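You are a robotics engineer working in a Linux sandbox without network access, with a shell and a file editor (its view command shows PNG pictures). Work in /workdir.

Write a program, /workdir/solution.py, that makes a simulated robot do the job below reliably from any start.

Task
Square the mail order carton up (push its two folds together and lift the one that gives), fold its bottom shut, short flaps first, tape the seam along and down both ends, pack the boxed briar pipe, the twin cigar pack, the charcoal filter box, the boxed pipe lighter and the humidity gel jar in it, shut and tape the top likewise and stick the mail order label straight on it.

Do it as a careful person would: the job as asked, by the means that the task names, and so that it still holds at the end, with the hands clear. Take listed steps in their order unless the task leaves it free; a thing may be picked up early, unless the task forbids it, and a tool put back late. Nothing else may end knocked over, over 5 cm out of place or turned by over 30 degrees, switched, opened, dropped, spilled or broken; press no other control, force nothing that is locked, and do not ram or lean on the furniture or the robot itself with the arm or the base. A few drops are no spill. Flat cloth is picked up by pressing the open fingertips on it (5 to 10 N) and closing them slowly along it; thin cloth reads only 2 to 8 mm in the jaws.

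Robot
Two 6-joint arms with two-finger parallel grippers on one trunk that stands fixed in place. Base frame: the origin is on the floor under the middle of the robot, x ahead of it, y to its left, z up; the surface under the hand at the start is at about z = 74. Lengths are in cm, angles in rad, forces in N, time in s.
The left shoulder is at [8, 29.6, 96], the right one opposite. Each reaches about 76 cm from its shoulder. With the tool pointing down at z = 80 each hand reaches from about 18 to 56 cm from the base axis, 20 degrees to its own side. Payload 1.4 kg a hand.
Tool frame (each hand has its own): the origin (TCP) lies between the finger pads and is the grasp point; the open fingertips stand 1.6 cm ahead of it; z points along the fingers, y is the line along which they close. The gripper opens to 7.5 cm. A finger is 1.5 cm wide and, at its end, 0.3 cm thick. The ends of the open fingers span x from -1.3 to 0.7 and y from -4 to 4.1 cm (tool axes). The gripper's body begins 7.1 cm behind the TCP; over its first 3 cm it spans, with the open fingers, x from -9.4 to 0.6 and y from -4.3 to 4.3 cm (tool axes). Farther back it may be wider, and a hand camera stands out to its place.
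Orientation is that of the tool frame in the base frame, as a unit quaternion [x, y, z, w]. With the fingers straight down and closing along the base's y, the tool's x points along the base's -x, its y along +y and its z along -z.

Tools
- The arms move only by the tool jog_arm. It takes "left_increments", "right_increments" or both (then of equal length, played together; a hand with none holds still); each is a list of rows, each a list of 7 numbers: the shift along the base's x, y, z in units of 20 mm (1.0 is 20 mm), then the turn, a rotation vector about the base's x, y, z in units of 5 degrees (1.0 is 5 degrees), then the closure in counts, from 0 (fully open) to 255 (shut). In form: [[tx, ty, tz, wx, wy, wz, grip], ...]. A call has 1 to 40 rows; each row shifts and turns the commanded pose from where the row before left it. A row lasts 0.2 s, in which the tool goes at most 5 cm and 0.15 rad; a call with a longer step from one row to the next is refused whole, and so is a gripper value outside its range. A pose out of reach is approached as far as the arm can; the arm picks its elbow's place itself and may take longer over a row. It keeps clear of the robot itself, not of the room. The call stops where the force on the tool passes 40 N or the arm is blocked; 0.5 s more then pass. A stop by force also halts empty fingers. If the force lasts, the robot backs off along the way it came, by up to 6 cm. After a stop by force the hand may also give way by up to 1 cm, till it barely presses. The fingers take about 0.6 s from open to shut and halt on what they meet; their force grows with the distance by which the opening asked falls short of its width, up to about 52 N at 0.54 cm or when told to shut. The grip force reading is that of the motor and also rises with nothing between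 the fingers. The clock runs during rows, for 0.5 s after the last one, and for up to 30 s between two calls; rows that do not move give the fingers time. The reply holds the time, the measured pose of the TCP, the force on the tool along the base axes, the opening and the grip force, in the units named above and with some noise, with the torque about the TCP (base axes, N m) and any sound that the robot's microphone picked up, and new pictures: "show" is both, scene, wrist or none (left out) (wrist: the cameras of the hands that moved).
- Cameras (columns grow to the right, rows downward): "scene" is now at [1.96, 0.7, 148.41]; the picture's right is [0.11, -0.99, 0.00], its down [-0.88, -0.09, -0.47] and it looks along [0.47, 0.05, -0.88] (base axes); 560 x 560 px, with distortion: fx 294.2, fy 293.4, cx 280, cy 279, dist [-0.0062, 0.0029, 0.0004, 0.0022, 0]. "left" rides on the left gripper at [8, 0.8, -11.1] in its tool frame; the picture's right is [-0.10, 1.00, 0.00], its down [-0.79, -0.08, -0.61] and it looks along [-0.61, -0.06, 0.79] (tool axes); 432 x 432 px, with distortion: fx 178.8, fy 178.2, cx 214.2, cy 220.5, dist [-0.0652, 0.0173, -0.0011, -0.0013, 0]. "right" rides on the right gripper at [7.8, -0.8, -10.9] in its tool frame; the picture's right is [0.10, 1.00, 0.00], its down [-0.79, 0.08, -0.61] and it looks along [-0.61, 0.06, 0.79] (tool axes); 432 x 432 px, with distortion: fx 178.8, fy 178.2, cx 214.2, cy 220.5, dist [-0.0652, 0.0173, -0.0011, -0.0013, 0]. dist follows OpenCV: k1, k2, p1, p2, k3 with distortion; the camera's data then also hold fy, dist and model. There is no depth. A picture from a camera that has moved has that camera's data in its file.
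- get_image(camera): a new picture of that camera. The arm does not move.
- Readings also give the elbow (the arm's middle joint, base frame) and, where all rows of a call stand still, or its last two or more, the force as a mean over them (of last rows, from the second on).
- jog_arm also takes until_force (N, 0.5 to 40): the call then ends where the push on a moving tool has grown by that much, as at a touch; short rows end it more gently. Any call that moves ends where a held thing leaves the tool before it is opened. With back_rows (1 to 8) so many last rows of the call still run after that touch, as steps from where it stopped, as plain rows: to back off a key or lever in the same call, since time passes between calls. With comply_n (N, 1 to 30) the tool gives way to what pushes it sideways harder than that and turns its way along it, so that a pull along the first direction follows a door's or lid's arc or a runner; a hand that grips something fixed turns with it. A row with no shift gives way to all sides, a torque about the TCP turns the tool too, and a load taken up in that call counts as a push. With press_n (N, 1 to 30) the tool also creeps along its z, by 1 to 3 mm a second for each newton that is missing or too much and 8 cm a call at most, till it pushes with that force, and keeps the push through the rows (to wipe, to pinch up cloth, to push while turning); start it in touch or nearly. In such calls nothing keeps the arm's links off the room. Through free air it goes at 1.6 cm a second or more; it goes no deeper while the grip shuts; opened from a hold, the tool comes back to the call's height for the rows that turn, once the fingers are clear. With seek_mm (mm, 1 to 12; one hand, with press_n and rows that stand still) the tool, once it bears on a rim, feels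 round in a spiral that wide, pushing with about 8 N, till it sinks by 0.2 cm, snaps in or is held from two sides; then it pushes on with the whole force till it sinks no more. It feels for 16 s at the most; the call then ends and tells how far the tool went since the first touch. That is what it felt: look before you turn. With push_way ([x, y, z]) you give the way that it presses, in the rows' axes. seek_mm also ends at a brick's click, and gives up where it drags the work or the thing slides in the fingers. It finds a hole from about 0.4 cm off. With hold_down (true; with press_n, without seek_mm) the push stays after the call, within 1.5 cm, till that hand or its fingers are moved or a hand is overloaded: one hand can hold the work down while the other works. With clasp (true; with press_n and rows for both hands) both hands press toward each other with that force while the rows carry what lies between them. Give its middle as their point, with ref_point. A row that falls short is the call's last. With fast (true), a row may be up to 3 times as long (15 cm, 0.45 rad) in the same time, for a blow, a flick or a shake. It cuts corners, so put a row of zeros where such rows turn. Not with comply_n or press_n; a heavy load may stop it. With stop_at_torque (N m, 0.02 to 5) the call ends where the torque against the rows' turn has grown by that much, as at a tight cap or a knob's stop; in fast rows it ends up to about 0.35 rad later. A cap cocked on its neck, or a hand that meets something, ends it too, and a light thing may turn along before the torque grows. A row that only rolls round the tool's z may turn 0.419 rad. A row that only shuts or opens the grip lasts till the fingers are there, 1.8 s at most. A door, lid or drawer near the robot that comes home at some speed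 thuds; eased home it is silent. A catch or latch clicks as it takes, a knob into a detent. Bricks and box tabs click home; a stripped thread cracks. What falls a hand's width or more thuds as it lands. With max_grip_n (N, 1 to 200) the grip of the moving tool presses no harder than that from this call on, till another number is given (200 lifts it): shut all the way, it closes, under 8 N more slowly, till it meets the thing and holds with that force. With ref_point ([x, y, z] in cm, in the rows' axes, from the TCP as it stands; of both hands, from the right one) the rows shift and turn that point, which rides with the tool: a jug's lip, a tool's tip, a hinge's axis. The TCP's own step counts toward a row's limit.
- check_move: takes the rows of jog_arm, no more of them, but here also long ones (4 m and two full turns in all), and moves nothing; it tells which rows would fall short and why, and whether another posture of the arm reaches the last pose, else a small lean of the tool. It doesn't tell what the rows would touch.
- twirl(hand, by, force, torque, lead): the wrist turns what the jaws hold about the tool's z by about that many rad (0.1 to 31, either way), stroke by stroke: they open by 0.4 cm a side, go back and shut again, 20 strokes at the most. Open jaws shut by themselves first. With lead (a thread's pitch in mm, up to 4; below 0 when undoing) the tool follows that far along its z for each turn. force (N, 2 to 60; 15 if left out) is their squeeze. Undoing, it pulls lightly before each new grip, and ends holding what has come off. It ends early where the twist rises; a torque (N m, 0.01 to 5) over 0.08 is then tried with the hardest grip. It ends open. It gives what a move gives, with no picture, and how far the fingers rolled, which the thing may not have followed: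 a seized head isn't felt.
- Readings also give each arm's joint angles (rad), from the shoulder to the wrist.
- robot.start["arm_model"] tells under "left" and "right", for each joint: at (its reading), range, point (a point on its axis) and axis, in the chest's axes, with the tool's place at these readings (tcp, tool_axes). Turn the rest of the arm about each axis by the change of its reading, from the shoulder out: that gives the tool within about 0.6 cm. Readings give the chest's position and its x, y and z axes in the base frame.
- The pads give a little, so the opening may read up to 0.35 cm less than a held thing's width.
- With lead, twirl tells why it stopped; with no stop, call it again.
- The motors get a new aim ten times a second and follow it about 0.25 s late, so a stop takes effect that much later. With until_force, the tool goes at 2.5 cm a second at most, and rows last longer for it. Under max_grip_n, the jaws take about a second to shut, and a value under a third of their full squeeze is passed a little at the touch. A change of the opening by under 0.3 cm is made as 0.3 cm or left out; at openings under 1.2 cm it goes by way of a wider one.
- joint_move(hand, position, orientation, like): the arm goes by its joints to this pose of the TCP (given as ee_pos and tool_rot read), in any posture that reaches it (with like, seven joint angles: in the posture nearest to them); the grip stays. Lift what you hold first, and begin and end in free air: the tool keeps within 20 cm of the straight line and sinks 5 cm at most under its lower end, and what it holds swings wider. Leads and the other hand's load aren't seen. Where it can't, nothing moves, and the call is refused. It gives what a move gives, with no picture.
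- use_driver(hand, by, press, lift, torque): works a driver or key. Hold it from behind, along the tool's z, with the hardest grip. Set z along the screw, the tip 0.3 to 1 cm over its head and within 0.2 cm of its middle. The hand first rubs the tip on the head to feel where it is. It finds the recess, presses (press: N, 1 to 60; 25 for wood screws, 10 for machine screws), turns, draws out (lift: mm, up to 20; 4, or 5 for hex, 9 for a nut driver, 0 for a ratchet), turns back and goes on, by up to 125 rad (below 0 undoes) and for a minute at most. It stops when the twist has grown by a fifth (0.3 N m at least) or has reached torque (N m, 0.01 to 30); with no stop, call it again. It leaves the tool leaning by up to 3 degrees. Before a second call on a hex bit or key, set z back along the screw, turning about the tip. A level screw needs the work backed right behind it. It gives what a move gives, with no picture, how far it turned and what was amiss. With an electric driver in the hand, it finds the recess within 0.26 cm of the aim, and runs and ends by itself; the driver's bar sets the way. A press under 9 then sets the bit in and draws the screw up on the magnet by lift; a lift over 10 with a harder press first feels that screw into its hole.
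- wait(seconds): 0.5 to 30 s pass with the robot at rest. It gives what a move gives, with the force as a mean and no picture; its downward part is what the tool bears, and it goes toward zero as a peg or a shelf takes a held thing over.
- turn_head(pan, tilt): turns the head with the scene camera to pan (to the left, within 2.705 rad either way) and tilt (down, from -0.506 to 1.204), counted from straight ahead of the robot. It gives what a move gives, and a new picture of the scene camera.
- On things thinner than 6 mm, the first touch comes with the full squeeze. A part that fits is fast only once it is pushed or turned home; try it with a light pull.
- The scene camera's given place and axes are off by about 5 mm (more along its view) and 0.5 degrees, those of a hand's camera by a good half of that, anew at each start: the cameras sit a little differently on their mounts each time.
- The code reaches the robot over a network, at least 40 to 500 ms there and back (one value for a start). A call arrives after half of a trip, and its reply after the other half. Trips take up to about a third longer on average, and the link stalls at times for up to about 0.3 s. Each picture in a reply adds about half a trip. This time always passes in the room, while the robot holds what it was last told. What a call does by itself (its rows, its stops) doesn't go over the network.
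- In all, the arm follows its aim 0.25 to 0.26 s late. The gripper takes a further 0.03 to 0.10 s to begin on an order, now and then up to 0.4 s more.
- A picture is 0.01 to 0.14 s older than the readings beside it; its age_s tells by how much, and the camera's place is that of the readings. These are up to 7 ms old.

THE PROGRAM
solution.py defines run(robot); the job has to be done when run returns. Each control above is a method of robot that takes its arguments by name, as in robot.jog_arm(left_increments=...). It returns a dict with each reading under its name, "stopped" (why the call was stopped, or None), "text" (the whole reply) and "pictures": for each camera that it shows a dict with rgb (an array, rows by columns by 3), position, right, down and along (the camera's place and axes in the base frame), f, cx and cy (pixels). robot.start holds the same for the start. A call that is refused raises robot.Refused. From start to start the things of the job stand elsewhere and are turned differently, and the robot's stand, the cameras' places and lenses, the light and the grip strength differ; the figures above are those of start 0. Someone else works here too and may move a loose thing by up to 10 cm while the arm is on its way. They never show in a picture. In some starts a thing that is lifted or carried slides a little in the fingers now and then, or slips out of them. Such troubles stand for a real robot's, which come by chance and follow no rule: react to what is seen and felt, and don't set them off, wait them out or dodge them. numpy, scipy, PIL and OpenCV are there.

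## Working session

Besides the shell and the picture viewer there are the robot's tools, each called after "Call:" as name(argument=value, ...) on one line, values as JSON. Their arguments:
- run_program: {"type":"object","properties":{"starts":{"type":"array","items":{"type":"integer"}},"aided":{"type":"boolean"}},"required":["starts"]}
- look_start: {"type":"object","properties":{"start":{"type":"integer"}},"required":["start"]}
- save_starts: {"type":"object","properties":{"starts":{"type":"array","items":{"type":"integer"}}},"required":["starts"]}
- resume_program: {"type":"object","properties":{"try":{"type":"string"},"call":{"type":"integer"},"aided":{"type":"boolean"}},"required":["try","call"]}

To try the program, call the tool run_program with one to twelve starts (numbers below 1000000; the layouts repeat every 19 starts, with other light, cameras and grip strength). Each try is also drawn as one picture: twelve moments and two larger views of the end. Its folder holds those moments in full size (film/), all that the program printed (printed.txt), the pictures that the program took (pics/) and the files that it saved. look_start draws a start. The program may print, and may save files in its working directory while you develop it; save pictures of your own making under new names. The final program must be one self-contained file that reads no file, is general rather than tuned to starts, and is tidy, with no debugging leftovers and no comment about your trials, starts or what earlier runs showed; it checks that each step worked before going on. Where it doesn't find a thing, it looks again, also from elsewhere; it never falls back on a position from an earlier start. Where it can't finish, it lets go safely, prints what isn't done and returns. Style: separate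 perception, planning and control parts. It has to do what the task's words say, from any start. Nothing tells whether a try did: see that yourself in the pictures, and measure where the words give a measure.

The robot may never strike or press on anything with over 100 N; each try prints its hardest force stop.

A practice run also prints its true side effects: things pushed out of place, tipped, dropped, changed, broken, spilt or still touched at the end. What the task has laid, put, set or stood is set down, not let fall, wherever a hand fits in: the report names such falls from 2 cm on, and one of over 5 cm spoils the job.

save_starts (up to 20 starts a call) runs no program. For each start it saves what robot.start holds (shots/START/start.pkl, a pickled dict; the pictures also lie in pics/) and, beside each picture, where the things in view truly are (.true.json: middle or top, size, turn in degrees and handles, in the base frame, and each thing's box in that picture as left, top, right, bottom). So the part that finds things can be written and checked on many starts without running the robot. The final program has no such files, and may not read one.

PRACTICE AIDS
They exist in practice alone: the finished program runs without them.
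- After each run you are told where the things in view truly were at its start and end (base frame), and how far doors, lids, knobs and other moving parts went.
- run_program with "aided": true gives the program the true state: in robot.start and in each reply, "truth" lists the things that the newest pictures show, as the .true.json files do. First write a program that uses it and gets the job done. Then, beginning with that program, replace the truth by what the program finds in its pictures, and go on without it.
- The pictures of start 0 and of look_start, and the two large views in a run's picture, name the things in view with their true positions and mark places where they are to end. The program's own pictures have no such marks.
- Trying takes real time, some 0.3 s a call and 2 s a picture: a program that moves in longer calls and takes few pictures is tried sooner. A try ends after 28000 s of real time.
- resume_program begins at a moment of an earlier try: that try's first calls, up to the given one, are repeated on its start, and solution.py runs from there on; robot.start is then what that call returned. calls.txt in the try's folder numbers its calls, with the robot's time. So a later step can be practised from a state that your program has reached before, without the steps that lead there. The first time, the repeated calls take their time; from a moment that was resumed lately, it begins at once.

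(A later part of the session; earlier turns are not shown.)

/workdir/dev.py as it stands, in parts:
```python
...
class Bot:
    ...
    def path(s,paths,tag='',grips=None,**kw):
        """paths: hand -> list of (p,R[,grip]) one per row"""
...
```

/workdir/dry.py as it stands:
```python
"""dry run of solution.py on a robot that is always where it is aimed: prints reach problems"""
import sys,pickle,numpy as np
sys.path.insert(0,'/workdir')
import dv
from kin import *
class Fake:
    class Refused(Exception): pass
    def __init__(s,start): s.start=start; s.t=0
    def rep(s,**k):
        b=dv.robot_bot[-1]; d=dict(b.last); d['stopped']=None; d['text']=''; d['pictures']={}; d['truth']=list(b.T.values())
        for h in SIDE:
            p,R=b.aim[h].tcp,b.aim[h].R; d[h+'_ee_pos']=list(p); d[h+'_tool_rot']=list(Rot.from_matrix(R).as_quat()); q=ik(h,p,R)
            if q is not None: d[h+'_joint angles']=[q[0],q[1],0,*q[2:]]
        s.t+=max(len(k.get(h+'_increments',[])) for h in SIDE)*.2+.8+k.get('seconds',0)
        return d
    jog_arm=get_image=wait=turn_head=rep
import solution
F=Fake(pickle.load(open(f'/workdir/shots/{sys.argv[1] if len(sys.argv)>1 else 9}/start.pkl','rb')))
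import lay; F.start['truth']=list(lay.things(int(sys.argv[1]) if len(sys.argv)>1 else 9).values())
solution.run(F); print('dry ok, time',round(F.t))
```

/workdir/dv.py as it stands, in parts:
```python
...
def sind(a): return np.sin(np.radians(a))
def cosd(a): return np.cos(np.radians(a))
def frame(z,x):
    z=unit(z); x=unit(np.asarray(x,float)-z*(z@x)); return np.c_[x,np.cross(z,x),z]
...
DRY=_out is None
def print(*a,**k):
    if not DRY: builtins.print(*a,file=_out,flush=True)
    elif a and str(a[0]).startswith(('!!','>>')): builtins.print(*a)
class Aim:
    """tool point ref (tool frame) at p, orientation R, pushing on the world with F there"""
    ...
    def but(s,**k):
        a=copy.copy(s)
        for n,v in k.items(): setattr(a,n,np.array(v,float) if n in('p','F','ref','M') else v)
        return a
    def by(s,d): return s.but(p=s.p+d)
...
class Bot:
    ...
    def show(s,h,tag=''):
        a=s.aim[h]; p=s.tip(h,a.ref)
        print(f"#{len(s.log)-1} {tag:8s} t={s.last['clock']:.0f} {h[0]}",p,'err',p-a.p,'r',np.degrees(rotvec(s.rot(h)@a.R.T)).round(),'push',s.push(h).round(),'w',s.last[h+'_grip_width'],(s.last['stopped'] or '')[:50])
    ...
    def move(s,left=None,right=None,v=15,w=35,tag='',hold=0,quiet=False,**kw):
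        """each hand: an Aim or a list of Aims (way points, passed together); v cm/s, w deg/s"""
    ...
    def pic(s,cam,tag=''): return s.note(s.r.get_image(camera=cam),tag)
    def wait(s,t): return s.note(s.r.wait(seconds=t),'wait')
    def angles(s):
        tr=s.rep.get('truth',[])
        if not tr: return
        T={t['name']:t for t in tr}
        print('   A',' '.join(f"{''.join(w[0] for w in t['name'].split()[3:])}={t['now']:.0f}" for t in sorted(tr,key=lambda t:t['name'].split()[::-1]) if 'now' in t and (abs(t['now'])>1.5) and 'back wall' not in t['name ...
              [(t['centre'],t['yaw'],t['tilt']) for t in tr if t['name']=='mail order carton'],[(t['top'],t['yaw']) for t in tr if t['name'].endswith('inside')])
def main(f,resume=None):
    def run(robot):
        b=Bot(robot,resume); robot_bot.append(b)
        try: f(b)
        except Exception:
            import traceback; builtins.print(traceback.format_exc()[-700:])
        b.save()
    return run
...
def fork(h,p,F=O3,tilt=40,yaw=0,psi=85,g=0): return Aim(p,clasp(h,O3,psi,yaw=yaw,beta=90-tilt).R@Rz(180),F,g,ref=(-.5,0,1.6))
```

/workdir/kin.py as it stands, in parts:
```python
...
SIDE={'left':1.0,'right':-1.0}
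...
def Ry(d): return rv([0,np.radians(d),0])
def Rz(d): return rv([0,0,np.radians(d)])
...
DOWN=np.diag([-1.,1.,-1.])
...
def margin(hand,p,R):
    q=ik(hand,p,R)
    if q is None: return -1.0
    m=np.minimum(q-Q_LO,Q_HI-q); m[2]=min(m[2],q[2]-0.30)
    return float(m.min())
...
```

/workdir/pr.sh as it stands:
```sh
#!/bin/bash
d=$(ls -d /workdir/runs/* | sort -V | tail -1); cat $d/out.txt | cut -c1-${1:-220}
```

Call:
resume_program(try="runs/024_start9", call=35, aided=true)

```text
start 9: the program ran to its end; ended at 128 s after 17 calls; force stops 0; side effects: wc carton front bottom is still touched; wc carton right bottom is still touched; picture: runs/025_start9/film.png
truly, at the start (base frame, cm): mail order carton middle [37.0, 3.4, 74.2], turned -98.0 degrees; boxed briar pipe middle [58.5, 10.2, 75.9], turned -84.0 degrees; mail order carton inside top [32.6, 4.0, 82.8], turned -98.0 degrees; twin cigar pack middle [38.0, 39.1, 75.3], turned -84.0 degrees; charcoal filter box middle [46.7, 32.5, 75.7], turned 101.0 degrees; boxed pipe lighter middle [58.4, 27.5, 75.4], turned 21.0 degrees; humidity gel jar middle [27.9, 29.9, 75.9], turned -30.0 degrees; mail order label middle [48.9, -35.1, 81.5], turned -98.0 degrees; red tape gun middle [32.0, -47.0, 76.9], turned 2.0 degrees; label feeder middle [51.5, -35.4, 77.7], turned -98.0 degrees; mail order carton right wall middle [34.2, -17.4, 74.5], turned to 2.0 degrees (shut 90.0, open 0.0); mail order carton right bottom flap middle [25.2, -16.2, 74.5], turned to -0.0 degrees (shut 90.0, open 0.0); mail order carton back wall middle [34.7, -13.4, 75.2], turned to 178.0 degrees (shut 90.0, open 0.0); mail order carton back bottom flap middle [25.4, -12.1, 75.2], turned to 0.0 degrees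 (shut 90.0, open 0.0); mail order carton back top flap middle [44.0, -14.7, 75.2], turned to 0.0 degrees (shut 90.0, open 0.0)
truly, at the end (base frame, cm): mail order carton middle [30.6, -13.9, 91.7], turned -48.0 degrees; boxed briar pipe middle [58.5, 10.2, 75.9], turned -84.0 degrees; mail order carton inside top [37.3, -7.1, 93.4], turned -48.0 degrees; twin cigar pack middle [37.5, 38.9, 75.3], turned -86.0 degrees; charcoal filter box middle [46.7, 32.5, 75.7], turned 101.0 degrees; boxed pipe lighter middle [58.4, 27.5, 75.4], turned 21.0 degrees; humidity gel jar middle [27.9, 29.9, 75.9], turned -30.0 degrees; mail order label middle [48.9, -35.1, 81.5], turned -98.0 degrees; mail order carton front bottom flap middle [30.2, -10.4, 100.4], turned to -8.1 degrees (shut 90.0, open 0.0); mail order carton left bottom flap middle [31.3, -0.5, 95.4], turned to 8.5 degrees (shut 90.0, open 0.0); mail order carton right bottom flap middle [47.1, -17.7, 103.2], turned to 1.7 degrees (shut 90.0, open 0.0); mail order carton right wall middle [47.1, -21.5, 95.0], turned to 60.0 degrees (shut 90.0, open 0.0); mail order carton back bottom flap middle [47.7, -7.3, 98.9], turned to 0.0 degrees (shut 90.0, open 0.0); mail order carton back wall middle [47.6, -11.2, 90.3], turned to 120.0 degrees (shut 90.0, open 0.0); mail order carton left wall middle [31.1, -3.6, 87.0], turned to 60.0 degrees (shut 90.0, open 0.0); mail order carton front top flap middle [30.5, -17.8, 83.1], turned to -0.0 degrees (shut 90.0, open 0.0)
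truly, parts that move: mail order carton right wall turns from 90 (shut) to 0 (open) degrees: 2 at the start, 2 to 97.2 on the way, 60 at the end; mail order carton right bottom flap turns from 90 (shut) to 0 (open) degrees: -0 at the start, -0.3 to 2 on the way, 1.7 at the end; mail order carton back wall turns from 90 (shut) to 0 (open) degrees: 178 at the start, 82.8 to 178 on the way, 120 at the end; mail order carton back bottom flap turns from 90 (shut) to 0 (open) degrees: 0 at the start, -0.1 to 2.2 on the way, 0 at the end; mail order carton back top flap turns from 90 (shut) to 0 (open) degrees: 0 at the start, 0 to 0 on the way, -0 at the end; mail order carton left bottom flap turns from 90 (shut) to 0 (open) degrees: -0 at the start, -0 to 21.5 on the way, 8.5 at the end; mail order carton left wall turns from 90 (shut) to 0 (open) degrees: 42.5 at the start, 29.1 to 97.2 on the way, 60 at the end; mail order carton front bottom flap turns from 90 (shut) to 0 (open) degrees: 0.1 at the start, -10.6 to 0.1 on the way, -8.1 at the end
```

```bash
cd /workdir && ./pr.sh 200; python3 mont.py last scene 5 1.1 130,130,430,400 -10:
```

```text
#36 open     t=99 r [ 44.1 -11.5 101.3] err [-0.1 -0.5  0.1] r [-1. -0. -0.] push [ 0.  1. -0.] w 3.41 
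#37 pre      t=102 l [ 36.9  10.1 100. ] err [-0.2 -0.2  0.3] r [ 1. -1.  0.] push [-0. -0.  0.] w 7.48 
#37 pre      t=102 r [ 35.  -20.4 100.1] err [ 0.1 -0.5  0.3] r [-1. -1. -0.] push [ 1.  2. -3.] w 7.5 
   A lbf=9 lw=75 rw=75 [([27.7, -2.4, 87.6], -92.0, 90)] [([36.4, -2.7, 92.1], -92.0)]
#38 f14      t=104 l [ 36.    4.8 100. ] err [-0.8 -1.3  0.5] r [-2. -0. -2.] push [ 0. -2. -1.] w 7.48 
#38 f14      t=104 r [ 34.9 -14.4 100. ] err [-0.3  1.3  0.5] r [ 3. -0.  2.] push [ 0.  1. -1.] w 7.5 
   A fbf=-3 lbf=9 lw=55 rw=55 [([30.2, -4.0, 87.6], -59.0, 90)] [([37.7, 0.4, 92.1], -59.0)]
#39 f36      t=106 l [35.9  2.6 98.7] err [-0.7 -1.   0.4] r [-2. -0. -2.] push [ 0. -2. -3.] w 7.48 
#39 f36      t=106 r [ 34.9 -12.3  98.5] err [-0.5  1.   0.2] r [2. 1. 2.] push [ 1.  1. -3.] w 7.5 
   A fbf=-4 lbf=8 lw=47 rw=47 [([30.8, -5.4, 87.6], -50.0, 90)] [([37.4, 0.2, 92.1], -50.0)]
#40 f55      t=107 l [35.3  2.  96. ] err [-1.2  0.  -0.7] r [ 2.  2. -1.] push [ 0. -2. -2.] w 7.48 
#40 f55      t=107 r [ 36.1 -11.1  97.8] err [0.6 0.6 1.1] r [ 2. -3.  1.] push [ 0.  3. -6.] w 7.5 
   A fbf=-5 lbf=8 rbf=2 lw=39 rw=39 [([31.1, -5.0, 87.6], -45.0, 90)] [([37.2, 1.1, 92.1], -45.0)]
#41 f70      t=109 l [35.2  2.1 94.1] err [-1.2  1.  -1. ] r [ 3.  2. -0.] push [ 1. -3. -4.] w 7.48 
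#41 f70      t=109 r [ 36.7 -10.5  96.8] err [1.1 0.4 1.6] r [ 1. -4.  1.] push [ 0.  3. -9.] w 7.5 
   A fbf=-7 lbf=8 rbf=2 lw=35 rw=35 [([31.5, -4.7, 87.6], -43.0, 90)] [([37.4, 1.6, 92.1], -43.0)]
#42 f82      t=110 l [35.4  1.8 93.1] err [-1.   1.  -0.5] r [3. 2. 0.] push [ 1. -3. -6.] w 7.48 
#42 f82      t=110 r [ 37.1 -10.2  95.9] err [1.5 0.3 2.3] r [ 1. -5.  0.] push [  1.   4. -11.] w 7.5 
   A fbf=-9 lbf=12 rbf=2 lw=32 rw=32 [([31.7, -4.6, 87.6], -42.0, 90)] [([37.5, 1.8, 92.1], -42.0)]
#43 f90      t=111 l [35.6  1.8 93. ] err [-0.8  1.1  0.3] r [2. 2. 1.] push [  3.  -5. -10.] w 7.48 
#43 f90      t=111 r [ 37.4 -10.   95.8] err [1.8 0.5 3.1] r [ 2. -7.  0.] push [  3.   5. -15.] w 7.5 
   A fbf=-10 lbf=12 lw=30 rw=30 [([32.0, -4.3, 87.6], -42.0, 90)] [([37.8, 2.1, 92.1], -42.0)]
#44 f92      t=112 l [35.6  1.8 93. ] err [-0.8  1.1  0.5] r [2. 2. 1.] push [  3.  -5. -11.] w 7.48 
#44 f92      t=112 r [37.5 -9.9 95.8] err [1.9 0.5 3.3] r [ 2. -7.  0.] push [  3.   5. -15.] w 7.5 
   A fbf=-11 lbf=12 lw=29 rw=29 [([32.0, -4.2, 87.6], -42.0, 90)] [([37.9, 2.2, 92.1], -42.0)]
#45 f92      t=114 l [35.6  1.8 93. ] err [-0.8  1.   0.5] r [2. 2. 1.] push [  3.  -5. -11.] w 7.48 
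#45 f92      t=114 r [37.5 -9.9 95.8] err [1.9 0.5 3.3] r [ 2. -7.  0.] push [  3.   5. -15.] w 7.5 
   A fbf=-11 lbf=12 lw=29 rw=29 [([32.1, -4.2, 87.6], -42.0, 90)] [([37.9, 2.2, 92.1], -42.0)]
#46 f92      t=115 l [35.6  1.8 93. ] err [-0.8  1.   0.5] r [2. 2. 1.] push [  3.  -5. -11.] w 7.48 
#46 f92      t=115 r [37.5 -9.9 95.8] err [1.9 0.5 3.3] r [ 2. -7.  0.] push [  3.   5. -15.] w 7.5 
   A fbf=-11 lbf=12 lw=29 rw=29 [([32.1, -4.2, 87.6], -42.0, 90)] [([37.9, 2.2, 92.1], -42.0)]
#47 f92      t=116 l [35.6  1.8 93. ] err [-0.8  1.   0.5] r [2. 2. 1.] push [  3.  -5. -11.] w 7.48 
#47 f92      t=116 r [37.5 -9.9 95.8] err [1.9 0.5 3.3] r [ 2. -7.  0.] push [  3.   5. -15.] w 7.5 
   A fbf=-11 lbf=12 lw=29 rw=29 [([32.1, -4.2, 87.6], -42.0, 90)] [([37.9, 2.2, 92.1], -42.0)]
#48 f92      t=117 l [35.6  1.8 93. ] err [-0.8  1.   0.5] r [2. 2. 1.] push [  3.  -5. -11.] w 7.48 
#48 f92      t=117 r [37.5 -9.9 95.8] err [1.9 0.5 3.3] r [ 2. -7.  0.] push [  3.   5. -15.] w 7.5 
   A fbf=-11 lbf=12 lw=29 rw=29 [([32.1, -4.2, 87.6], -42.0, 90)] [([37.9, 2.2, 92.1], -42.0)]
#49 ease     t=120 l [36.3  1.2 97.7] err [-0.1  0.4 -0.8] r [2. 0. 0.] push [-1.  0.  2.] w 7.48 
#49 ease     t=120 r [ 35.3 -11.1  97.5] err [-0.3 -0.6 -1. ] r [-1.  1. -1.] push [-1. -0.  3.] w 7.5 
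   A fbf=-9 lbf=9 rbf=2 lw=36 rw=36 [([30.4, -6.0, 88.4], -46.0, 95)] [([36.8, 0.4, 92.1], -46.0)]
#50 off      t=122 l [ 36.6   4.6 103.7] err [-0.  -0.  -0.5] r [ 1.  0. -0.] push [-1.  1.  2.] w 7.48 
#50 off      t=122 r [ 34.9 -14.5 103.2] err [-0.4 -0.2 -1.1] r [-1.  2. -0.] push [-1. -1.  4.] w 7.5 
   A fbf=-8 lbf=9 rbf=2 lw=60 rw=60 [([30.6, -13.9, 91.7], -48.0, 106)] [([37.3, -7.1, 93.4], -48.0)]
   A fbf=-8 lbf=9 rbf=2 lw=60 rw=60 [([30.6, -13.9, 91.7], -48.0, 106)] [([37.3, -7.1, 93.4], -48.0)]
(594, 1650, 3)
```

View /workdir/v/a.png

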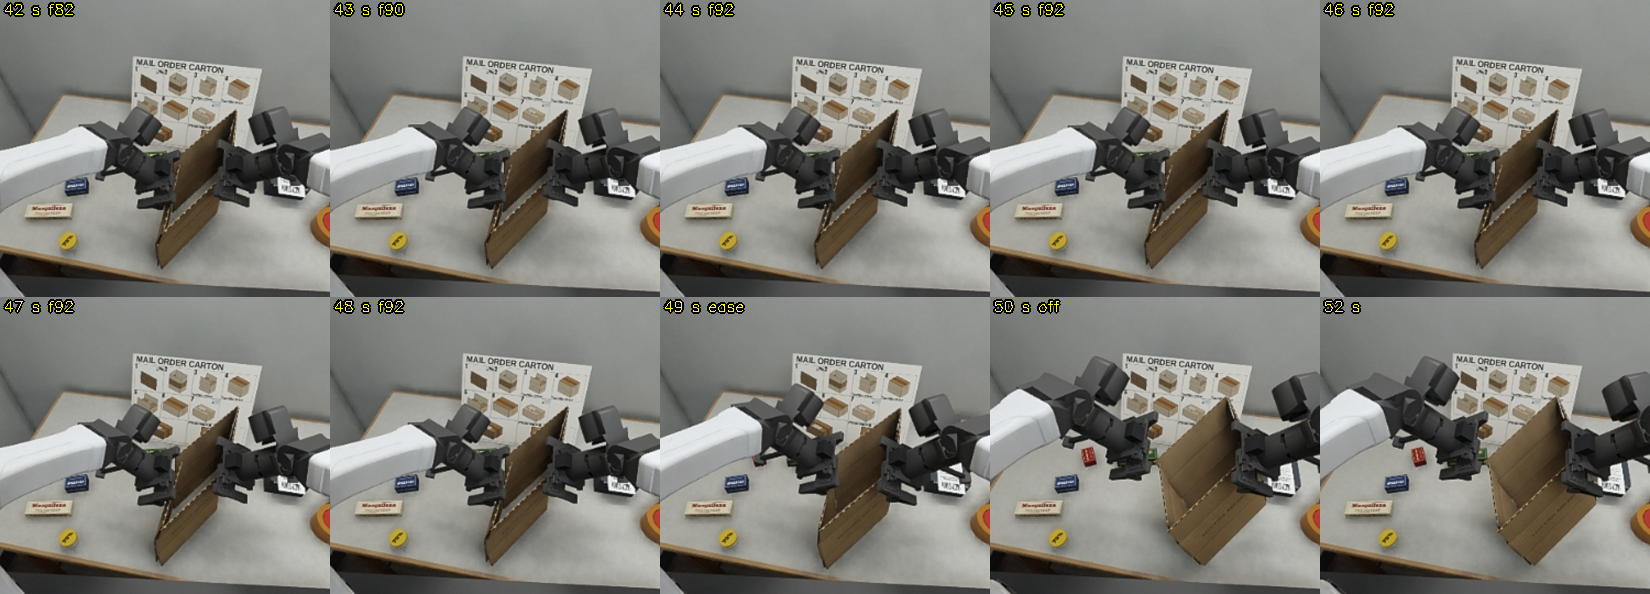

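```bash
cd /workdir
cat > solution.py <<'EOF'
import sys; sys.path.insert(0,'/workdir')
from dv import *
def f(b):
    yaw=-4; F=Rz(yaw); u=F@-Y; v=F@X
    H=np.array([36.5,6.8,92.7])+1.5*v; h='left'
    def arc(al,r): return H+r*(sind(al)*u+cosd(al)*Z)
    def nor(al): return cosd(al)*u-sind(al)*Z
    a=b.aim['right']
    def go(al,P,r=7,tag=''):
        b.move(fork(h,arc(al,r),P*nor(al),yaw=yaw,psi=80),a.but(F=-max(0,P*cosd(al)-1)*u),v=4,tag=tag or f'f{al:.0f}',show='scene',quiet=True); b.show(h,f'{al:.0f}'); b.angles()
    b.move([fork(h,arc(-15,12),yaw=yaw,psi=78),fork(h,arc(-20,7.5),yaw=yaw,psi=80)],tag='pre')
    al=0
    for k in range(9):
        act=b.T['left bottom flap']['now']
        al=min(act+16,92) if not DRY else min(k*12,92)
        go(al,5)
        if al>=92: break
    go(30,0,11,'off'); b.wait(5); b.pic('scene'); b.angles()
    go(45,0,7); go(70,3); go(90,4); go(110,4,6.5); go(70,0,8); go(30,0,11,'off'); b.wait(5); b.pic('scene'); b.angles()
run=main(f,(24,35))
EOF
python3 dry.py
```

```text
dry ok, time 44
```

Call:
resume_program(try="runs/024_start9", call=35, aided=true)

```text
start 9: the program ran to its end; ended at 137 s after 21 calls; force stops 0; side effects: wc carton back bottom is still touched; picture: runs/026_start9/film.png
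truly, at the start (base frame, cm): mail order carton middle [37.0, 3.4, 74.2], turned -98.0 degrees; boxed briar pipe middle [58.5, 10.2, 75.9], turned -84.0 degrees; mail order carton inside top [32.6, 4.0, 82.8], turned -98.0 degrees; twin cigar pack middle [38.0, 39.1, 75.3], turned -84.0 degrees; charcoal filter box middle [46.7, 32.5, 75.7], turned 101.0 degrees; boxed pipe lighter middle [58.4, 27.5, 75.4], turned 21.0 degrees; humidity gel jar middle [27.9, 29.9, 75.9], turned -30.0 degrees; mail order label middle [48.9, -35.1, 81.5], turned -98.0 degrees; red tape gun middle [32.0, -47.0, 76.9], turned 2.0 degrees; label feeder middle [51.5, -35.4, 77.7], turned -98.0 degrees; mail order carton right wall middle [34.2, -17.4, 74.5], turned to 2.0 degrees (shut 90.0, open 0.0); mail order carton right bottom flap middle [25.2, -16.2, 74.5], turned to -0.0 degrees (shut 90.0, open 0.0); mail order carton back wall middle [34.7, -13.4, 75.2], turned to 178.0 degrees (shut 90.0, open 0.0); mail order carton back bottom flap middle [25.4, -12.1, 75.2], turned to 0.0 degrees (shut 90.0, open 0.0); mail order carton back top flap middle [44.0, -14.7, 75.2], turned to 0.0 degrees (shut 90.0, open 0.0)
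truly, at the end (base frame, cm): mail order carton middle [27.5, -4.4, 87.6], turned -94.0 degrees; boxed briar pipe middle [58.5, 10.2, 75.9], turned -84.0 degrees; mail order carton inside top [36.2, -5.0, 92.1], turned -94.0 degrees; twin cigar pack middle [37.5, 38.9, 75.3], turned -86.0 degrees; charcoal filter box middle [46.7, 32.5, 75.7], turned 101.0 degrees; boxed pipe lighter middle [58.4, 27.5, 75.4], turned 21.0 degrees; humidity gel jar middle [27.9, 29.9, 75.9], turned -30.0 degrees; mail order label middle [48.9, -35.1, 81.5], turned -98.0 degrees; mail order carton back bottom flap middle [44.6, -6.2, 97.1], turned to 2.0 degrees (shut 90.0, open 0.0); mail order carton left bottom flap middle [36.6, 3.5, 94.2], turned to 64.8 degrees (shut 90.0, open 0.0); mail order carton right bottom flap middle [35.3, -18.0, 96.7], turned to -0.3 degrees (shut 90.0, open 0.0); mail order carton front bottom flap middle [27.5, -4.4, 97.0], turned to 0.0 degrees (shut 90.0, open 0.0); mail order carton back wall middle [44.8, -6.3, 87.7], turned to 92.5 degrees (shut 90.0, open 0.0); mail order carton left wall middle [37.0, 7.3, 87.7], turned to 87.5 degrees (shut 90.0, open 0.0); mail order carton right wall middle [35.3, -18.0, 87.7], turned to 87.5 degrees (shut 90.0, open 0.0); mail order carton back top flap middle [44.8, -6.3, 78.3], turned to 0.7 degrees (shut 90.0, open 0.0)
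truly, parts that move: mail order carton right wall turns from 90 (shut) to 0 (open) degrees: 2 at the start, 2 to 92.8 on the way, 87.5 at the end; mail order carton right bottom flap turns from 90 (shut) to 0 (open) degrees: -0 at the start, -0.3 to -0 on the way, -0.3 at the end; mail order carton back wall turns from 90 (shut) to 0 (open) degrees: 178 at the start, 87.2 to 178 on the way, 92.5 at the end; mail order carton back bottom flap turns from 90 (shut) to 0 (open) degrees: 0 at the start, 0 to 2 on the way, 2 at the end; mail order carton back top flap turns from 90 (shut) to 0 (open) degrees: 0 at the start, 0 to 0.7 on the way, 0.7 at the end; mail order carton left bottom flap turns from 90 (shut) to 0 (open) degrees: 8.7 at the start, 8.7 to 121.3 on the way, 64.8 at the end; mail order carton front bottom flap turns from 90 (shut) to 0 (open) degrees: 0 at the start, 0 to 0 on the way, 0 at the end; mail order carton left wall turns from 90 (shut) to 0 (open) degrees: 81.2 at the start, 81.1 to 92.8 on the way, 87.5 at the end
```

```bash
cd /workdir && ./pr.sh 150; python3 mont.py last scene 6 1 150,140,420,390 -18:
```

```text
#36 pre      t=99 l [ 38.3   9.4 100.1] err [0.2 0.2 0.4] r [ 1. -1.  0.] push [-0. -1. -1.] w 7.48 
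#37 25       t=101 l [37.1  3.7 99. ] err [-0.7 -0.1 -0. ] r [ 0.  0. -1.] push [-0. -4. -2.] w 7.48 
   A bbf=2 lbf=22 lw=92 rw=92 [([27.1, -5.9, 87.6], -93.0, 90)] [([35.7, -6.3, 92.1], -93.0)]
#38 38       t=103 l [37.3  3.6 97.9] err [-0.4  1.2 -0.4] r [2. 1. 1.] push [ 0. -7. -4.] w 7.48 
   A lbf=22 lw=93 rw=93 [([27.1, -6.5, 87.6], -93.0, 90)] [([35.8, -6.9, 92.1], -93.0)]
#39 38       t=104 l [37.3  3.6 97.9] err [-0.4  1.2 -0.3] r [2. 1. 1.] push [ 0. -7. -4.] w 7.48 
   A lbf=22 lw=93 rw=93 [([27.1, -6.5, 87.6], -93.0, 90)] [([35.8, -6.9, 92.1], -93.0)]
#40 38       t=105 l [37.3  3.6 97.9] err [-0.4  1.2 -0.3] r [2. 1. 1.] push [ 0. -7. -4.] w 7.48 
   A lbf=22 lw=93 rw=93 [([27.1, -6.5, 87.6], -93.0, 90)] [([35.8, -6.9, 92.1], -93.0)]
#41 38       t=106 l [37.3  3.6 97.8] err [-0.4  1.3 -0.4] r [3. 1. 1.] push [ 0. -7. -4.] w 7.48 
   A lbf=22 lw=93 rw=93 [([27.1, -6.5, 87.6], -93.0, 90)] [([35.8, -6.9, 92.1], -93.0)]
#42 38       t=107 l [37.3  3.6 97.8] err [-0.4  1.3 -0.4] r [3. 1. 1.] push [ 0. -7. -4.] w 7.48 
   A lbf=22 lw=93 rw=93 [([27.1, -6.5, 87.6], -93.0, 90)] [([35.8, -6.9, 92.1], -93.0)]
#43 38       t=108 l [37.3  3.6 97.8] err [-0.4  1.3 -0.4] r [3. 1. 1.] push [ 0. -7. -4.] w 7.48 
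   A lbf=22 lw=93 rw=93 [([27.1, -6.5, 87.6], -93.0, 90)] [([35.8, -6.9, 92.1], -93.0)]
#44 38       t=109 l [37.3  3.6 97.8] err [-0.4  1.3 -0.4] r [3. 1. 1.] push [ 0. -7. -4.] w 7.48 
   A lbf=22 lw=93 rw=93 [([27.1, -6.5, 87.6], -93.0, 90)] [([35.8, -6.9, 92.1], -93.0)]
#45 38       t=110 l [37.3  3.6 97.8] err [-0.4  1.3 -0.4] r [3. 1. 1.] push [ 0. -7. -4.] w 7.48 
   A lbf=22 lw=93 rw=93 [([27.1, -6.5, 87.6], -93.0, 90)] [([35.8, -6.9, 92.1], -93.0)]
#46 30       t=112 l [ 37.7   1.9 102.2] err [ 0.1  0.7 -0. ] r [ 1. -1.  0.] push [-0. -2. -1.] w 7.48 
   A lbf=19 lw=93 rw=93 [([27.1, -6.5, 87.6], -93.0, 90)] [([35.8, -6.9, 92.1], -93.0)]
   A lbf=19 lw=93 rw=93 [([27.1, -6.5, 87.6], -93.0, 90)] [([35.8, -6.9, 92.1], -93.0)]
#49 45       t=120 l [ 37.7   0.3 101.4] err [ 0.1 -1.5  3.8] r [-6. -3. -1.] push [ 3. -3. -9.] w 7.48 
   A lbf=33 lw=93 rw=93 [([27.1, -6.5, 87.6], -93.0, 90)] [([35.8, -6.9, 92.1], -93.0)]
#50 70       t=122 l [37.6 -0.9 97.4] err [ 0.  -1.1  2.3] r [-4. -2. -1.] push [ 2. -2. -8.] w 7.48 
   A lbf=61 lw=92 rw=92 [([27.2, -6.4, 87.6], -93.0, 90)] [([35.8, -6.8, 92.1], -93.0)]
#51 90       t=124 l [36.9 -0.4 93. ] err [-0.6 -0.1  0.3] r [-0.  1.  0.] push [ 1. -1. -6.] w 7.48 
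   A lbf=102 lw=88 rw=88 [([27.3, -5.2, 87.6], -93.0, 90)] [([35.9, -5.7, 92.1], -93.0)]
#52 110      t=126 l [37.   0.3 90.8] err [-0.6 -0.3  0.3] r [-0.  0.  0.] push [ 1.  1. -4.] w 7.48 
   A bbf=2 lbf=121 lw=87 rw=87 [([27.4, -4.5, 87.6], -94.0, 90)] [([36.1, -5.0, 92.1], -94.0)]
#53 70       t=128 l [37.4 -0.7 95. ] err [-0.   0.1 -0.4] r [ 1. -0. -0.] push [-1.  0.  1.] w 7.48 
   A bbf=2 lbf=85 lw=88 rw=88 [([27.5, -4.4, 87.6], -94.0, 90)] [([36.2, -5.0, 92.1], -94.0)]
#54 30       t=131 l [ 37.6   1.  101.4] err [-0.1 -0.2 -0.9] r [ 1. -0.  0.] push [-1.  2.  3.] w 7.48 
   A bbf=2 lbf=65 lw=88 rw=88 [([27.5, -4.4, 87.6], -94.0, 90)] [([36.2, -5.0, 92.1], -94.0)]
   A bbf=2 lbf=65 lw=88 rw=88 [([27.5, -4.4, 87.6], -94.0, 90)] [([36.2, -5.0, 92.1], -94.0)]
(750, 1620, 3)
```

View /workdir/v/a.png

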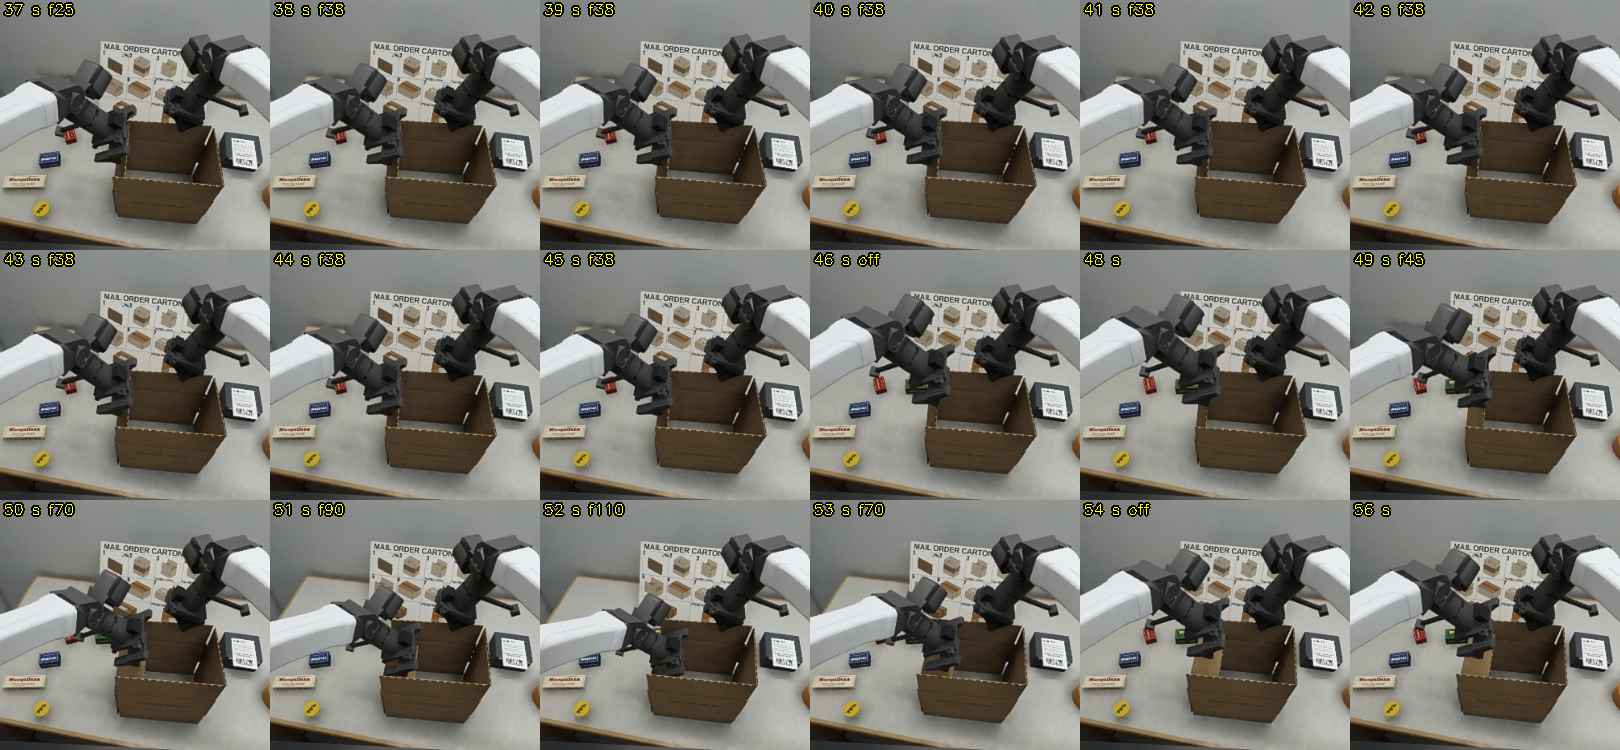

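```bash
cd /workdir
cat > solution.py <<'EOF'
import sys; sys.path.insert(0,'/workdir')
from dv import *
def f(b):
    C=np.array([36.15,-5.35,92.7]); yaw=-4; F=Rz(yaw); u=F@-Y; v=F@X
    n={h:SIDE[h]*u for h in SIDE}; H={h:C-12.6*n[h] for h in SIDE}
    def arc(h,al,r): return H[h]+r*(sind(al)*n[h]+cosd(al)*Z)
    def nor(h,al): return cosd(al)*n[h]-sind(al)*Z
    def A(h,al,P,r=6.5): return fork(h,arc(h,al,r),P*nor(h,al),yaw=yaw,psi=80,tilt=np.interp(al,[80,135],[40,18]))
    def look(): b.pic('scene'); b.angles()
    a=b.aim['right']
    b.move([A('left',55,0,7),A('left',90,3),A('left',115,4),A('left',140,5)],v=5,tag='over',show='scene'); b.angles()
    b.move([A('left',110,1),A('left',80,0),A('left',50,0,8)],v=15,tag='off',show='scene'); b.angles(); b.wait(3); look()
    b.move([A('left',90,3),A('left',110,5)],v=6,tag='hold',quiet=True)
    b.move(right=a.but(g=140,F=O3),hold=3,tag='open',max_grip_n=200,quiet=True)
    b.move(right=[a.by(5*Z-2*X),A('right',-20,0,13),A('right',-20,0,7.5)],tag='pre',show='scene'); b.angles()
    for al in(15,30,50,70):
        b.move(A('left',110,6).but(F=-7*Z+max(0,5*cosd(al)-2)*u),A('right',al,5,7.2),v=4,tag=f'f{al}',show='scene'); b.angles()
    b.move(*[[A(h,110,4),A(h,140,5)] for h in SIDE],v=5,tag='over',show='scene'); b.angles(); b.wait(30)
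    b.move(*[[A(h,110,1),A(h,80,0),A(h,45,0,9)] for h in SIDE],v=15,tag='off',show='scene'); b.angles(); b.wait(3); look(); b.wait(20); look()
run=main(f,(26,56))
EOF
python3 dry.py
```

```text
dry ok, time 87
```

Call:
resume_program(try="runs/026_start9", call=56, aided=true)

```text
start 9: the program ran to its end; ended at 224 s after 18 calls; force stops 0; side effects: none; picture: runs/027_start9/film.png
truly, at the start (base frame, cm): mail order carton middle [37.0, 3.4, 74.2], turned -98.0 degrees; boxed briar pipe middle [58.5, 10.2, 75.9], turned -84.0 degrees; mail order carton inside top [32.6, 4.0, 82.8], turned -98.0 degrees; twin cigar pack middle [38.0, 39.1, 75.3], turned -84.0 degrees; charcoal filter box middle [46.7, 32.5, 75.7], turned 101.0 degrees; boxed pipe lighter middle [58.4, 27.5, 75.4], turned 21.0 degrees; humidity gel jar middle [27.9, 29.9, 75.9], turned -30.0 degrees; mail order label middle [48.9, -35.1, 81.5], turned -98.0 degrees; red tape gun middle [32.0, -47.0, 76.9], turned 2.0 degrees; label feeder middle [51.5, -35.4, 77.7], turned -98.0 degrees; mail order carton right wall middle [34.2, -17.4, 74.5], turned to 2.0 degrees (shut 90.0, open 0.0); mail order carton right bottom flap middle [25.2, -16.2, 74.5], turned to -0.0 degrees (shut 90.0, open 0.0); mail order carton back wall middle [34.7, -13.4, 75.2], turned to 178.0 degrees (shut 90.0, open 0.0); mail order carton back bottom flap middle [25.4, -12.1, 75.2], turned to 0.0 degrees (shut 90.0, open 0.0); mail order carton back top flap middle [44.0, -14.7, 75.2], turned to 0.0 degrees (shut 90.0, open 0.0)
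truly, at the end (base frame, cm): mail order carton middle [28.1, 6.4, 87.6], turned -96.0 degrees; boxed briar pipe middle [58.5, 10.2, 75.9], turned -84.0 degrees; mail order carton inside top [36.7, 5.5, 92.1], turned -96.0 degrees; twin cigar pack middle [37.5, 38.9, 75.3], turned -86.0 degrees; charcoal filter box middle [46.7, 32.5, 75.7], turned 101.0 degrees; boxed pipe lighter middle [58.4, 27.5, 75.4], turned 21.0 degrees; humidity gel jar middle [27.9, 29.9, 75.9], turned -30.0 degrees; mail order label middle [48.9, -35.1, 81.5], turned -98.0 degrees; mail order carton right bottom flap middle [35.4, -7.0, 96.6], turned to 7.1 degrees (shut 90.0, open 0.0); mail order carton back bottom flap middle [45.2, 3.9, 97.0], turned to 1.3 degrees (shut 90.0, open 0.0); mail order carton front bottom flap middle [28.0, 6.4, 97.0], turned to -1.1 degrees (shut 90.0, open 0.0); mail order carton right wall middle [35.4, -7.5, 87.6], turned to 87.7 degrees (shut 90.0, open 0.0); mail order carton left bottom flap middle [37.4, 13.5, 91.8], turned to 96.6 degrees (shut 90.0, open 0.0); mail order carton back wall middle [45.3, 3.9, 87.6], turned to 92.3 degrees (shut 90.0, open 0.0); mail order carton left wall middle [38.0, 17.7, 87.6], turned to 87.7 degrees (shut 90.0, open 0.0); mail order carton right top flap middle [35.4, -7.4, 78.7], turned to 0.8 degrees (shut 90.0, open 0.0)
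truly, parts that move: mail order carton right wall turns from 90 (shut) to 0 (open) degrees: 2 at the start, 2 to 92.8 on the way, 87.7 at the end; mail order carton right bottom flap turns from 90 (shut) to 0 (open) degrees: -0 at the start, -0.3 to 7.1 on the way, 7.1 at the end; mail order carton back wall turns from 90 (shut) to 0 (open) degrees: 178 at the start, 87.2 to 178 on the way, 92.3 at the end; mail order carton back bottom flap turns from 90 (shut) to 0 (open) degrees: 0 at the start, 0 to 2.3 on the way, 1.3 at the end; mail order carton back top flap turns from 90 (shut) to 0 (open) degrees: 0 at the start, 0 to 0.7 on the way, 0.7 at the end; mail order carton left bottom flap turns from 90 (shut) to 0 (open) degrees: 8.7 at the start, 8.7 to 134.6 on the way, 96.6 at the end; mail order carton front bottom flap turns from 90 (shut) to 0 (open) degrees: 0 at the start, -1.1 to 0 on the way, -1.1 at the end; mail order carton left wall turns from 90 (shut) to 0 (open) degrees: 81.2 at the start, 81.1 to 92.8 on the way, 87.7 at the end
```

```bash
cd /workdir && ./pr.sh 150; python3 mont.py last scene 6 1 150,140,420,390 -12:
```

```text
#57 over     t=142 l [36.5  2.3 88.6] err [-0.3 -0.8  0.9] r [-2. -0.  0.] push [ 2.  4. -7.] w 7.48 
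   A bbf=2 lbf=135 lw=87 [([28.0, -2.7, 87.6], -96.0, 89)] [([36.5, -3.6, 92.2], -96.0)]
#58 off      t=144 l [36.7  1.1 97.1] err [ 0.1  0.  -0.7] r [ 1. -0.  0.] push [-1.  1.  3.] w 7.48 
   A bbf=2 lbf=97 lw=88 rw=88 [([27.8, -3.4, 87.6], -94.0, 89)] [([36.4, -4.0, 92.2], -94.0)]
   A bbf=2 lbf=97 lw=88 rw=88 [([27.8, -3.4, 87.6], -94.0, 89)] [([36.4, -4.0, 92.2], -94.0)]
#63 pre      t=156 r [ 35.3 -20.4  99.8] err [0.2 0.1 0.1] r [0. 0. 0.] push [-0. -0.  0.] w 7.5 
   A lbf=122 lw=87 rw=87 [([27.5, -1.4, 87.6], -97.0, 90)] [([36.1, -2.4, 92.1], -97.0)]
#64 f15      t=158 l [35.1  1.1 88.8] err [-1.5 -0.  -1.7] r [ 2.  3. -1.] push [-0. -1. -1.] w 7.48 
#64 f15      t=158 r [ 35.3 -14.7 100. ] err [-0.1  1.4  0.4] r [ 3. -0.  2.] push [-0.  1. -1.] w 7.5 
   A lbf=116 lw=88 rw=88 [([27.6, -0.1, 87.6], -98.0, 90)] [([36.2, -1.2, 92.1], -98.0)]
#65 f30      t=159 l [35.1  1.2 88.8] err [-1.5  0.  -1.7] r [ 2.  3. -1.] push [-0. -0. -1.] w 7.48 
#65 f30      t=159 r [ 35.1 -13.2  99.1] err [-0.4  1.2  0.2] r [3. 1. 2.] push [ 0.  1. -1.] w 7.5 
   A lbf=107 lw=88 rw=88 [([27.6, 0.6, 87.6], -95.0, 90)] [([36.2, -0.2, 92.1], -95.0)]
#66 f50      t=161 l [34.9  1.6 88.6] err [-1.7  0.5 -1.9] r [ 3.  3. -1.] push [-0.  0. -1.] w 7.48 
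#66 f50      t=161 r [ 34.9 -12.   96.8] err [-0.8  0.5 -0.5] r [1. 2. 1.] push [ 0.  1. -2.] w 7.5 
   A lbf=100 rbf=2 lw=88 rw=88 [([27.5, 1.6, 87.6], -94.0, 90)] [([36.1, 0.9, 92.1], -94.0)]
#67 f70      t=163 l [34.8  2.5 88.2] err [-1.8  1.3 -2.3] r [5. 4. 0.] push [ 0.  0. -1.] w 7.48 
#67 f70      t=163 r [ 34.8 -11.5  94.2] err [-1.  -0.3 -1. ] r [-1.  3.  0.] push [ 1.  1. -3.] w 7.5 
   A lbf=98 rbf=3 lw=88 rw=88 [([27.4, 2.6, 87.6], -95.0, 90)] [([36.1, 1.9, 92.1], -95.0)]
#68 over     t=165 l [35.5  6.1 86.5] err [-1.2  3.1 -1.3] r [7. 2. 2.] push [ 0. -0. -2.] w 7.48 
#68 over     t=165 r [ 34.2 -16.3  86.5] err [-1.4 -2.6 -1.2] r [-5.  3. -2.] push [-0. -0. -0.] w 7.5 
   A lbf=97 rbf=7 lw=88 rw=88 [([28.1, 6.3, 87.6], -96.0, 90)] [([36.7, 5.5, 92.1], -96.0)]
#70 off      t=198 l [36.6  0.9 98.4] err [ 0.1  0.  -0.7] r [ 1. -0.  0.] push [-1.  1.  3.] w 7.48 
#70 off      t=198 r [ 35.6 -11.7  98.1] err [-0.1 -0.2 -0.9] r [-1.  1. -0.] push [-1. -2.  4.] w 7.5 
   A lbf=97 rbf=7 lw=88 rw=88 [([28.1, 6.4, 87.6], -96.0, 90)] [([36.7, 5.5, 92.1], -96.0)]
   A lbf=97 rbf=7 lw=88 rw=88 [([28.1, 6.4, 87.6], -96.0, 90)] [([36.7, 5.5, 92.1], -96.0)]
   A lbf=97 rbf=7 lw=88 rw=88 [([28.1, 6.4, 87.6], -96.0, 90)] [([36.7, 5.5, 92.1], -96.0)]
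(500, 1620, 3)
```

View /workdir/v/a.png

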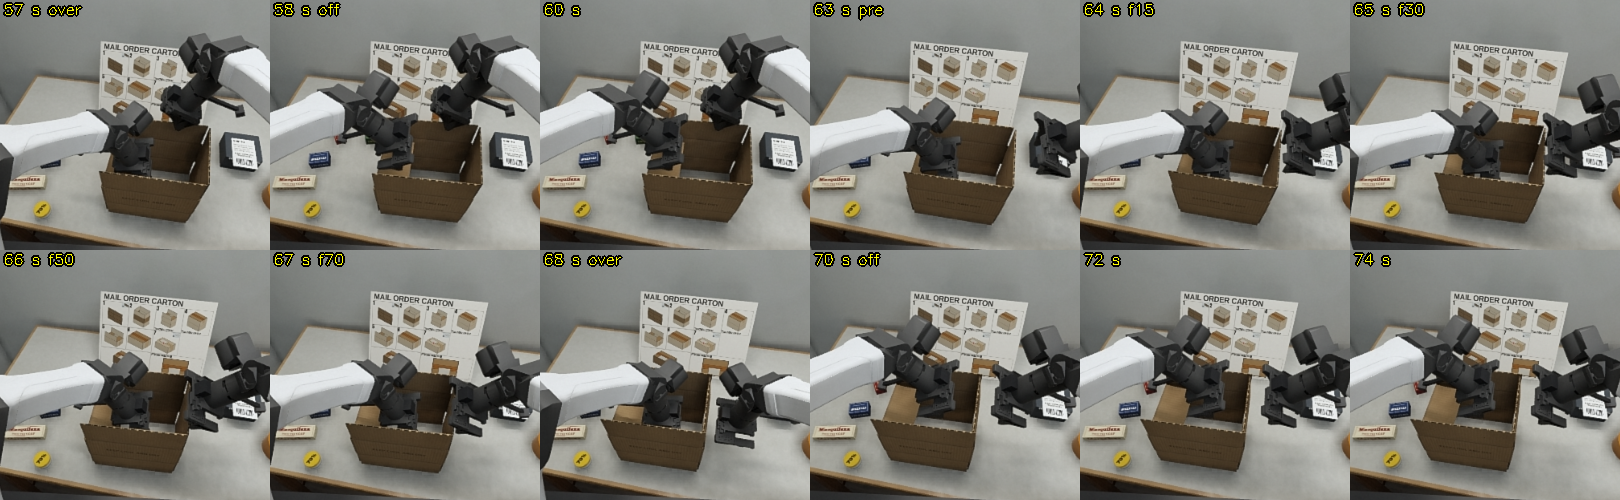

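```bash
cd /workdir
cat >> dv.py <<'EOF'
def nip(h,p,tilt=0,yaw=0,g=None,skew=-30,F=O3,ref=(0,0,-1)):
    G=Rz(yaw); return Aim(p,frame(G@(sind(tilt)*X-cosd(tilt)*Z),G@(SIDE[h]*Y))@Ry(skew),F,g,ref)
def box(b):
    t=b.T['carton']; i=b.T['inside']; yaw=i['yaw']+90
    return np.array(i['top'])+.6*Z,yaw,Rz(yaw)@-Y,Rz(yaw)@X
EOF
cat > solution.py <<'EOF'
import sys; sys.path.insert(0,'/workdir')
from dv import *
def f(b):
    C=np.array([36.7,5.15,92.7]); yaw=-6; u=Rz(yaw)@-Y; v=Rz(yaw)@X
    def look(): b.pic('scene'); b.angles()
    a=nip('left',C+8.6*v-8*u+8.7*Z,3,yaw,g=60)
    b.move([b.aim['left'].by(7*Z),a.by(6*Z-3*u),a],b.aim['right'].by(6*Z+3*u),v=12,tag='in')
    b.move(a.but(g=255),hold=4,tag='shut',show='scene'); b.angles()
    # carry to the middle
    C=np.array([38,-1,92.7]); yaw=0; u=-Y; v=X
    a=nip('left',C+8.6*v-8*u+8.7*Z,3,yaw)
    b.move([b.aim['left'].by(Z),a.by(Z),a],b.aim['right'].by(6*u),v=8,tag='carry',show='scene'); b.angles()
    Cn,yw,u,v=box(b)
    if not DRY: C=Cn; yaw=yw
    else: u=-Y; v=X
    H=C+12.6*u
    def arc(H,n,al,r): return H+r*(sind(al)*n+cosd(al)*Z)
    def nor(n,al): return cosd(al)*n-sind(al)*Z
    def A(al,P,r=6.8): return fork('right',arc(H,-u,al,r),P*nor(-u,al),yaw=yaw,psi=80,tilt=np.interp(al,[80,135],[40,18]))
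    def anc(n,al,P): return a.but(F=-n*P*cosd(al)*(al<90))
    b.move(right=[A(-20,0,12),A(-20,0,7.5)],tag='pre')
    for al in(20,50,90,115,140):
        b.move(anc(-u,al,4),A(al,4),v=5,tag=f's{al}',show='scene',quiet=True); b.show('right'); b.angles()
    b.move(right=[A(110,1),A(80,0),A(30,0,11)],tag='off',show='scene'); b.angles()
    H=C-8.6*v+6*u+.3*Z
    def N(al,P,r=6.8): return Aim(arc(H,v,al,r),Rz(yaw+20)@Ry(-25)@DOWN,P*nor(v,al),255,ref=(-.5,0,1.6))
    b.move(right=[N(-10,0,13),N(-22,0,7.5)],tag='pre')
    for al in(20,45,70,90,110):
        b.move(anc(v,al,6),N(al,6),v=5,tag=f'n{al}',show='scene',quiet=True); b.show('right'); b.angles()
    b.move(right=[N(70,0),N(30,0,8)],tag='off',show='scene'); b.angles()
run=main(f,(27,74))
EOF
python3 dry.py
```

```text
!! margin in left 9 13 -0.33 [ 46.4  14.7 106.5] [0.26, 0.79, 0.34, 1.87, 1.06, -1.39]
dry ok, time 34
```

```bash
cd /workdir && cat > s2.py <<'EOF'
from dv import *
import builtins; print=builtins.print
h='left'
for skew in(-20,-35,-50,-60):
  print('skew',skew)
  for x in(38,42,46,50):
        out=[]
        for y in(0,4,8,12,16):
            ok=[t for t in range(-30,95,3) if (a:=nip(h,(x,y,101.4),t,0,skew=skew)) and margin(h,a.tcp,a.R)>.1]
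            out.append(f"{min(ok):4d}..{max(ok):3d}" if ok else '    -    ')
        print('   x',x,*out)
EOF
python3 s2.py
```

```text
skew -20
   x 38    0.. 93   -3.. 93   -3.. 93   -3.. 93   -3.. 93
   x 42    6.. 93    3.. 93    0.. 93    0.. 93    0.. 93
   x 46   12.. 93    9.. 93    6.. 93    3.. 93    3.. 93
   x 50   18.. 93   15.. 93   12.. 93    9.. 93    9.. 93
skew -35
   x 38  -15.. 93  -15.. 93  -12.. 93  -12.. 93   -9.. 87
   x 42   -9.. 93   -9.. 93   -9.. 93   -6.. 93   -3.. 93
   x 46    0.. 93   -3.. 93   -3.. 93   -3.. 93    0.. 93
   x 50    9.. 93    6.. 93    3.. 93    3.. 93    6.. 93
skew -50
   x 38  -30.. 93  -30.. 93  -24.. 93  -18.. 93  -12.. 90
   x 42  -24.. 93  -21.. 93  -18.. 93  -12.. 93   -9.. 93
   x 46  -15.. 93  -15.. 93  -12.. 93   -9.. 93   -3.. 93
   x 50   -3.. 93   -6.. 93   -3.. 93   -3.. 93    0.. 93
skew -60
   x 38  -30.. 93  -30.. 93  -30.. 93  -24.. 93  -15.. 93
   x 42  -30.. 93  -30.. 93  -27.. 93  -18.. 93   -9.. 93
   x 46  -27.. 93  -24.. 93  -18.. 93  -12.. 93   -6.. 93
   x 50  -15.. 93  -15.. 93  -12.. 93   -6.. 93    0.. 93
```

```bash
cd /workdir && python3 - <<'EOF'
s=open('solution.py').read()
s=s.replace("8.7*Z,3,yaw,g=60)","8.5*Z,2,yaw,g=60,skew=-45)").replace("8.7*Z,3,yaw)","8.5*Z,2,yaw,skew=-45)").replace("a.by(6*Z-3*u),a]","a.by(4*Z-4*u).but(R=Ry(-12)@a.R),a]").replace("-8*u+","-8.5*u+")
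open('solution.py','w').write(s)
EOF
python3 dry.py
```

```text
dry ok, time 34
```

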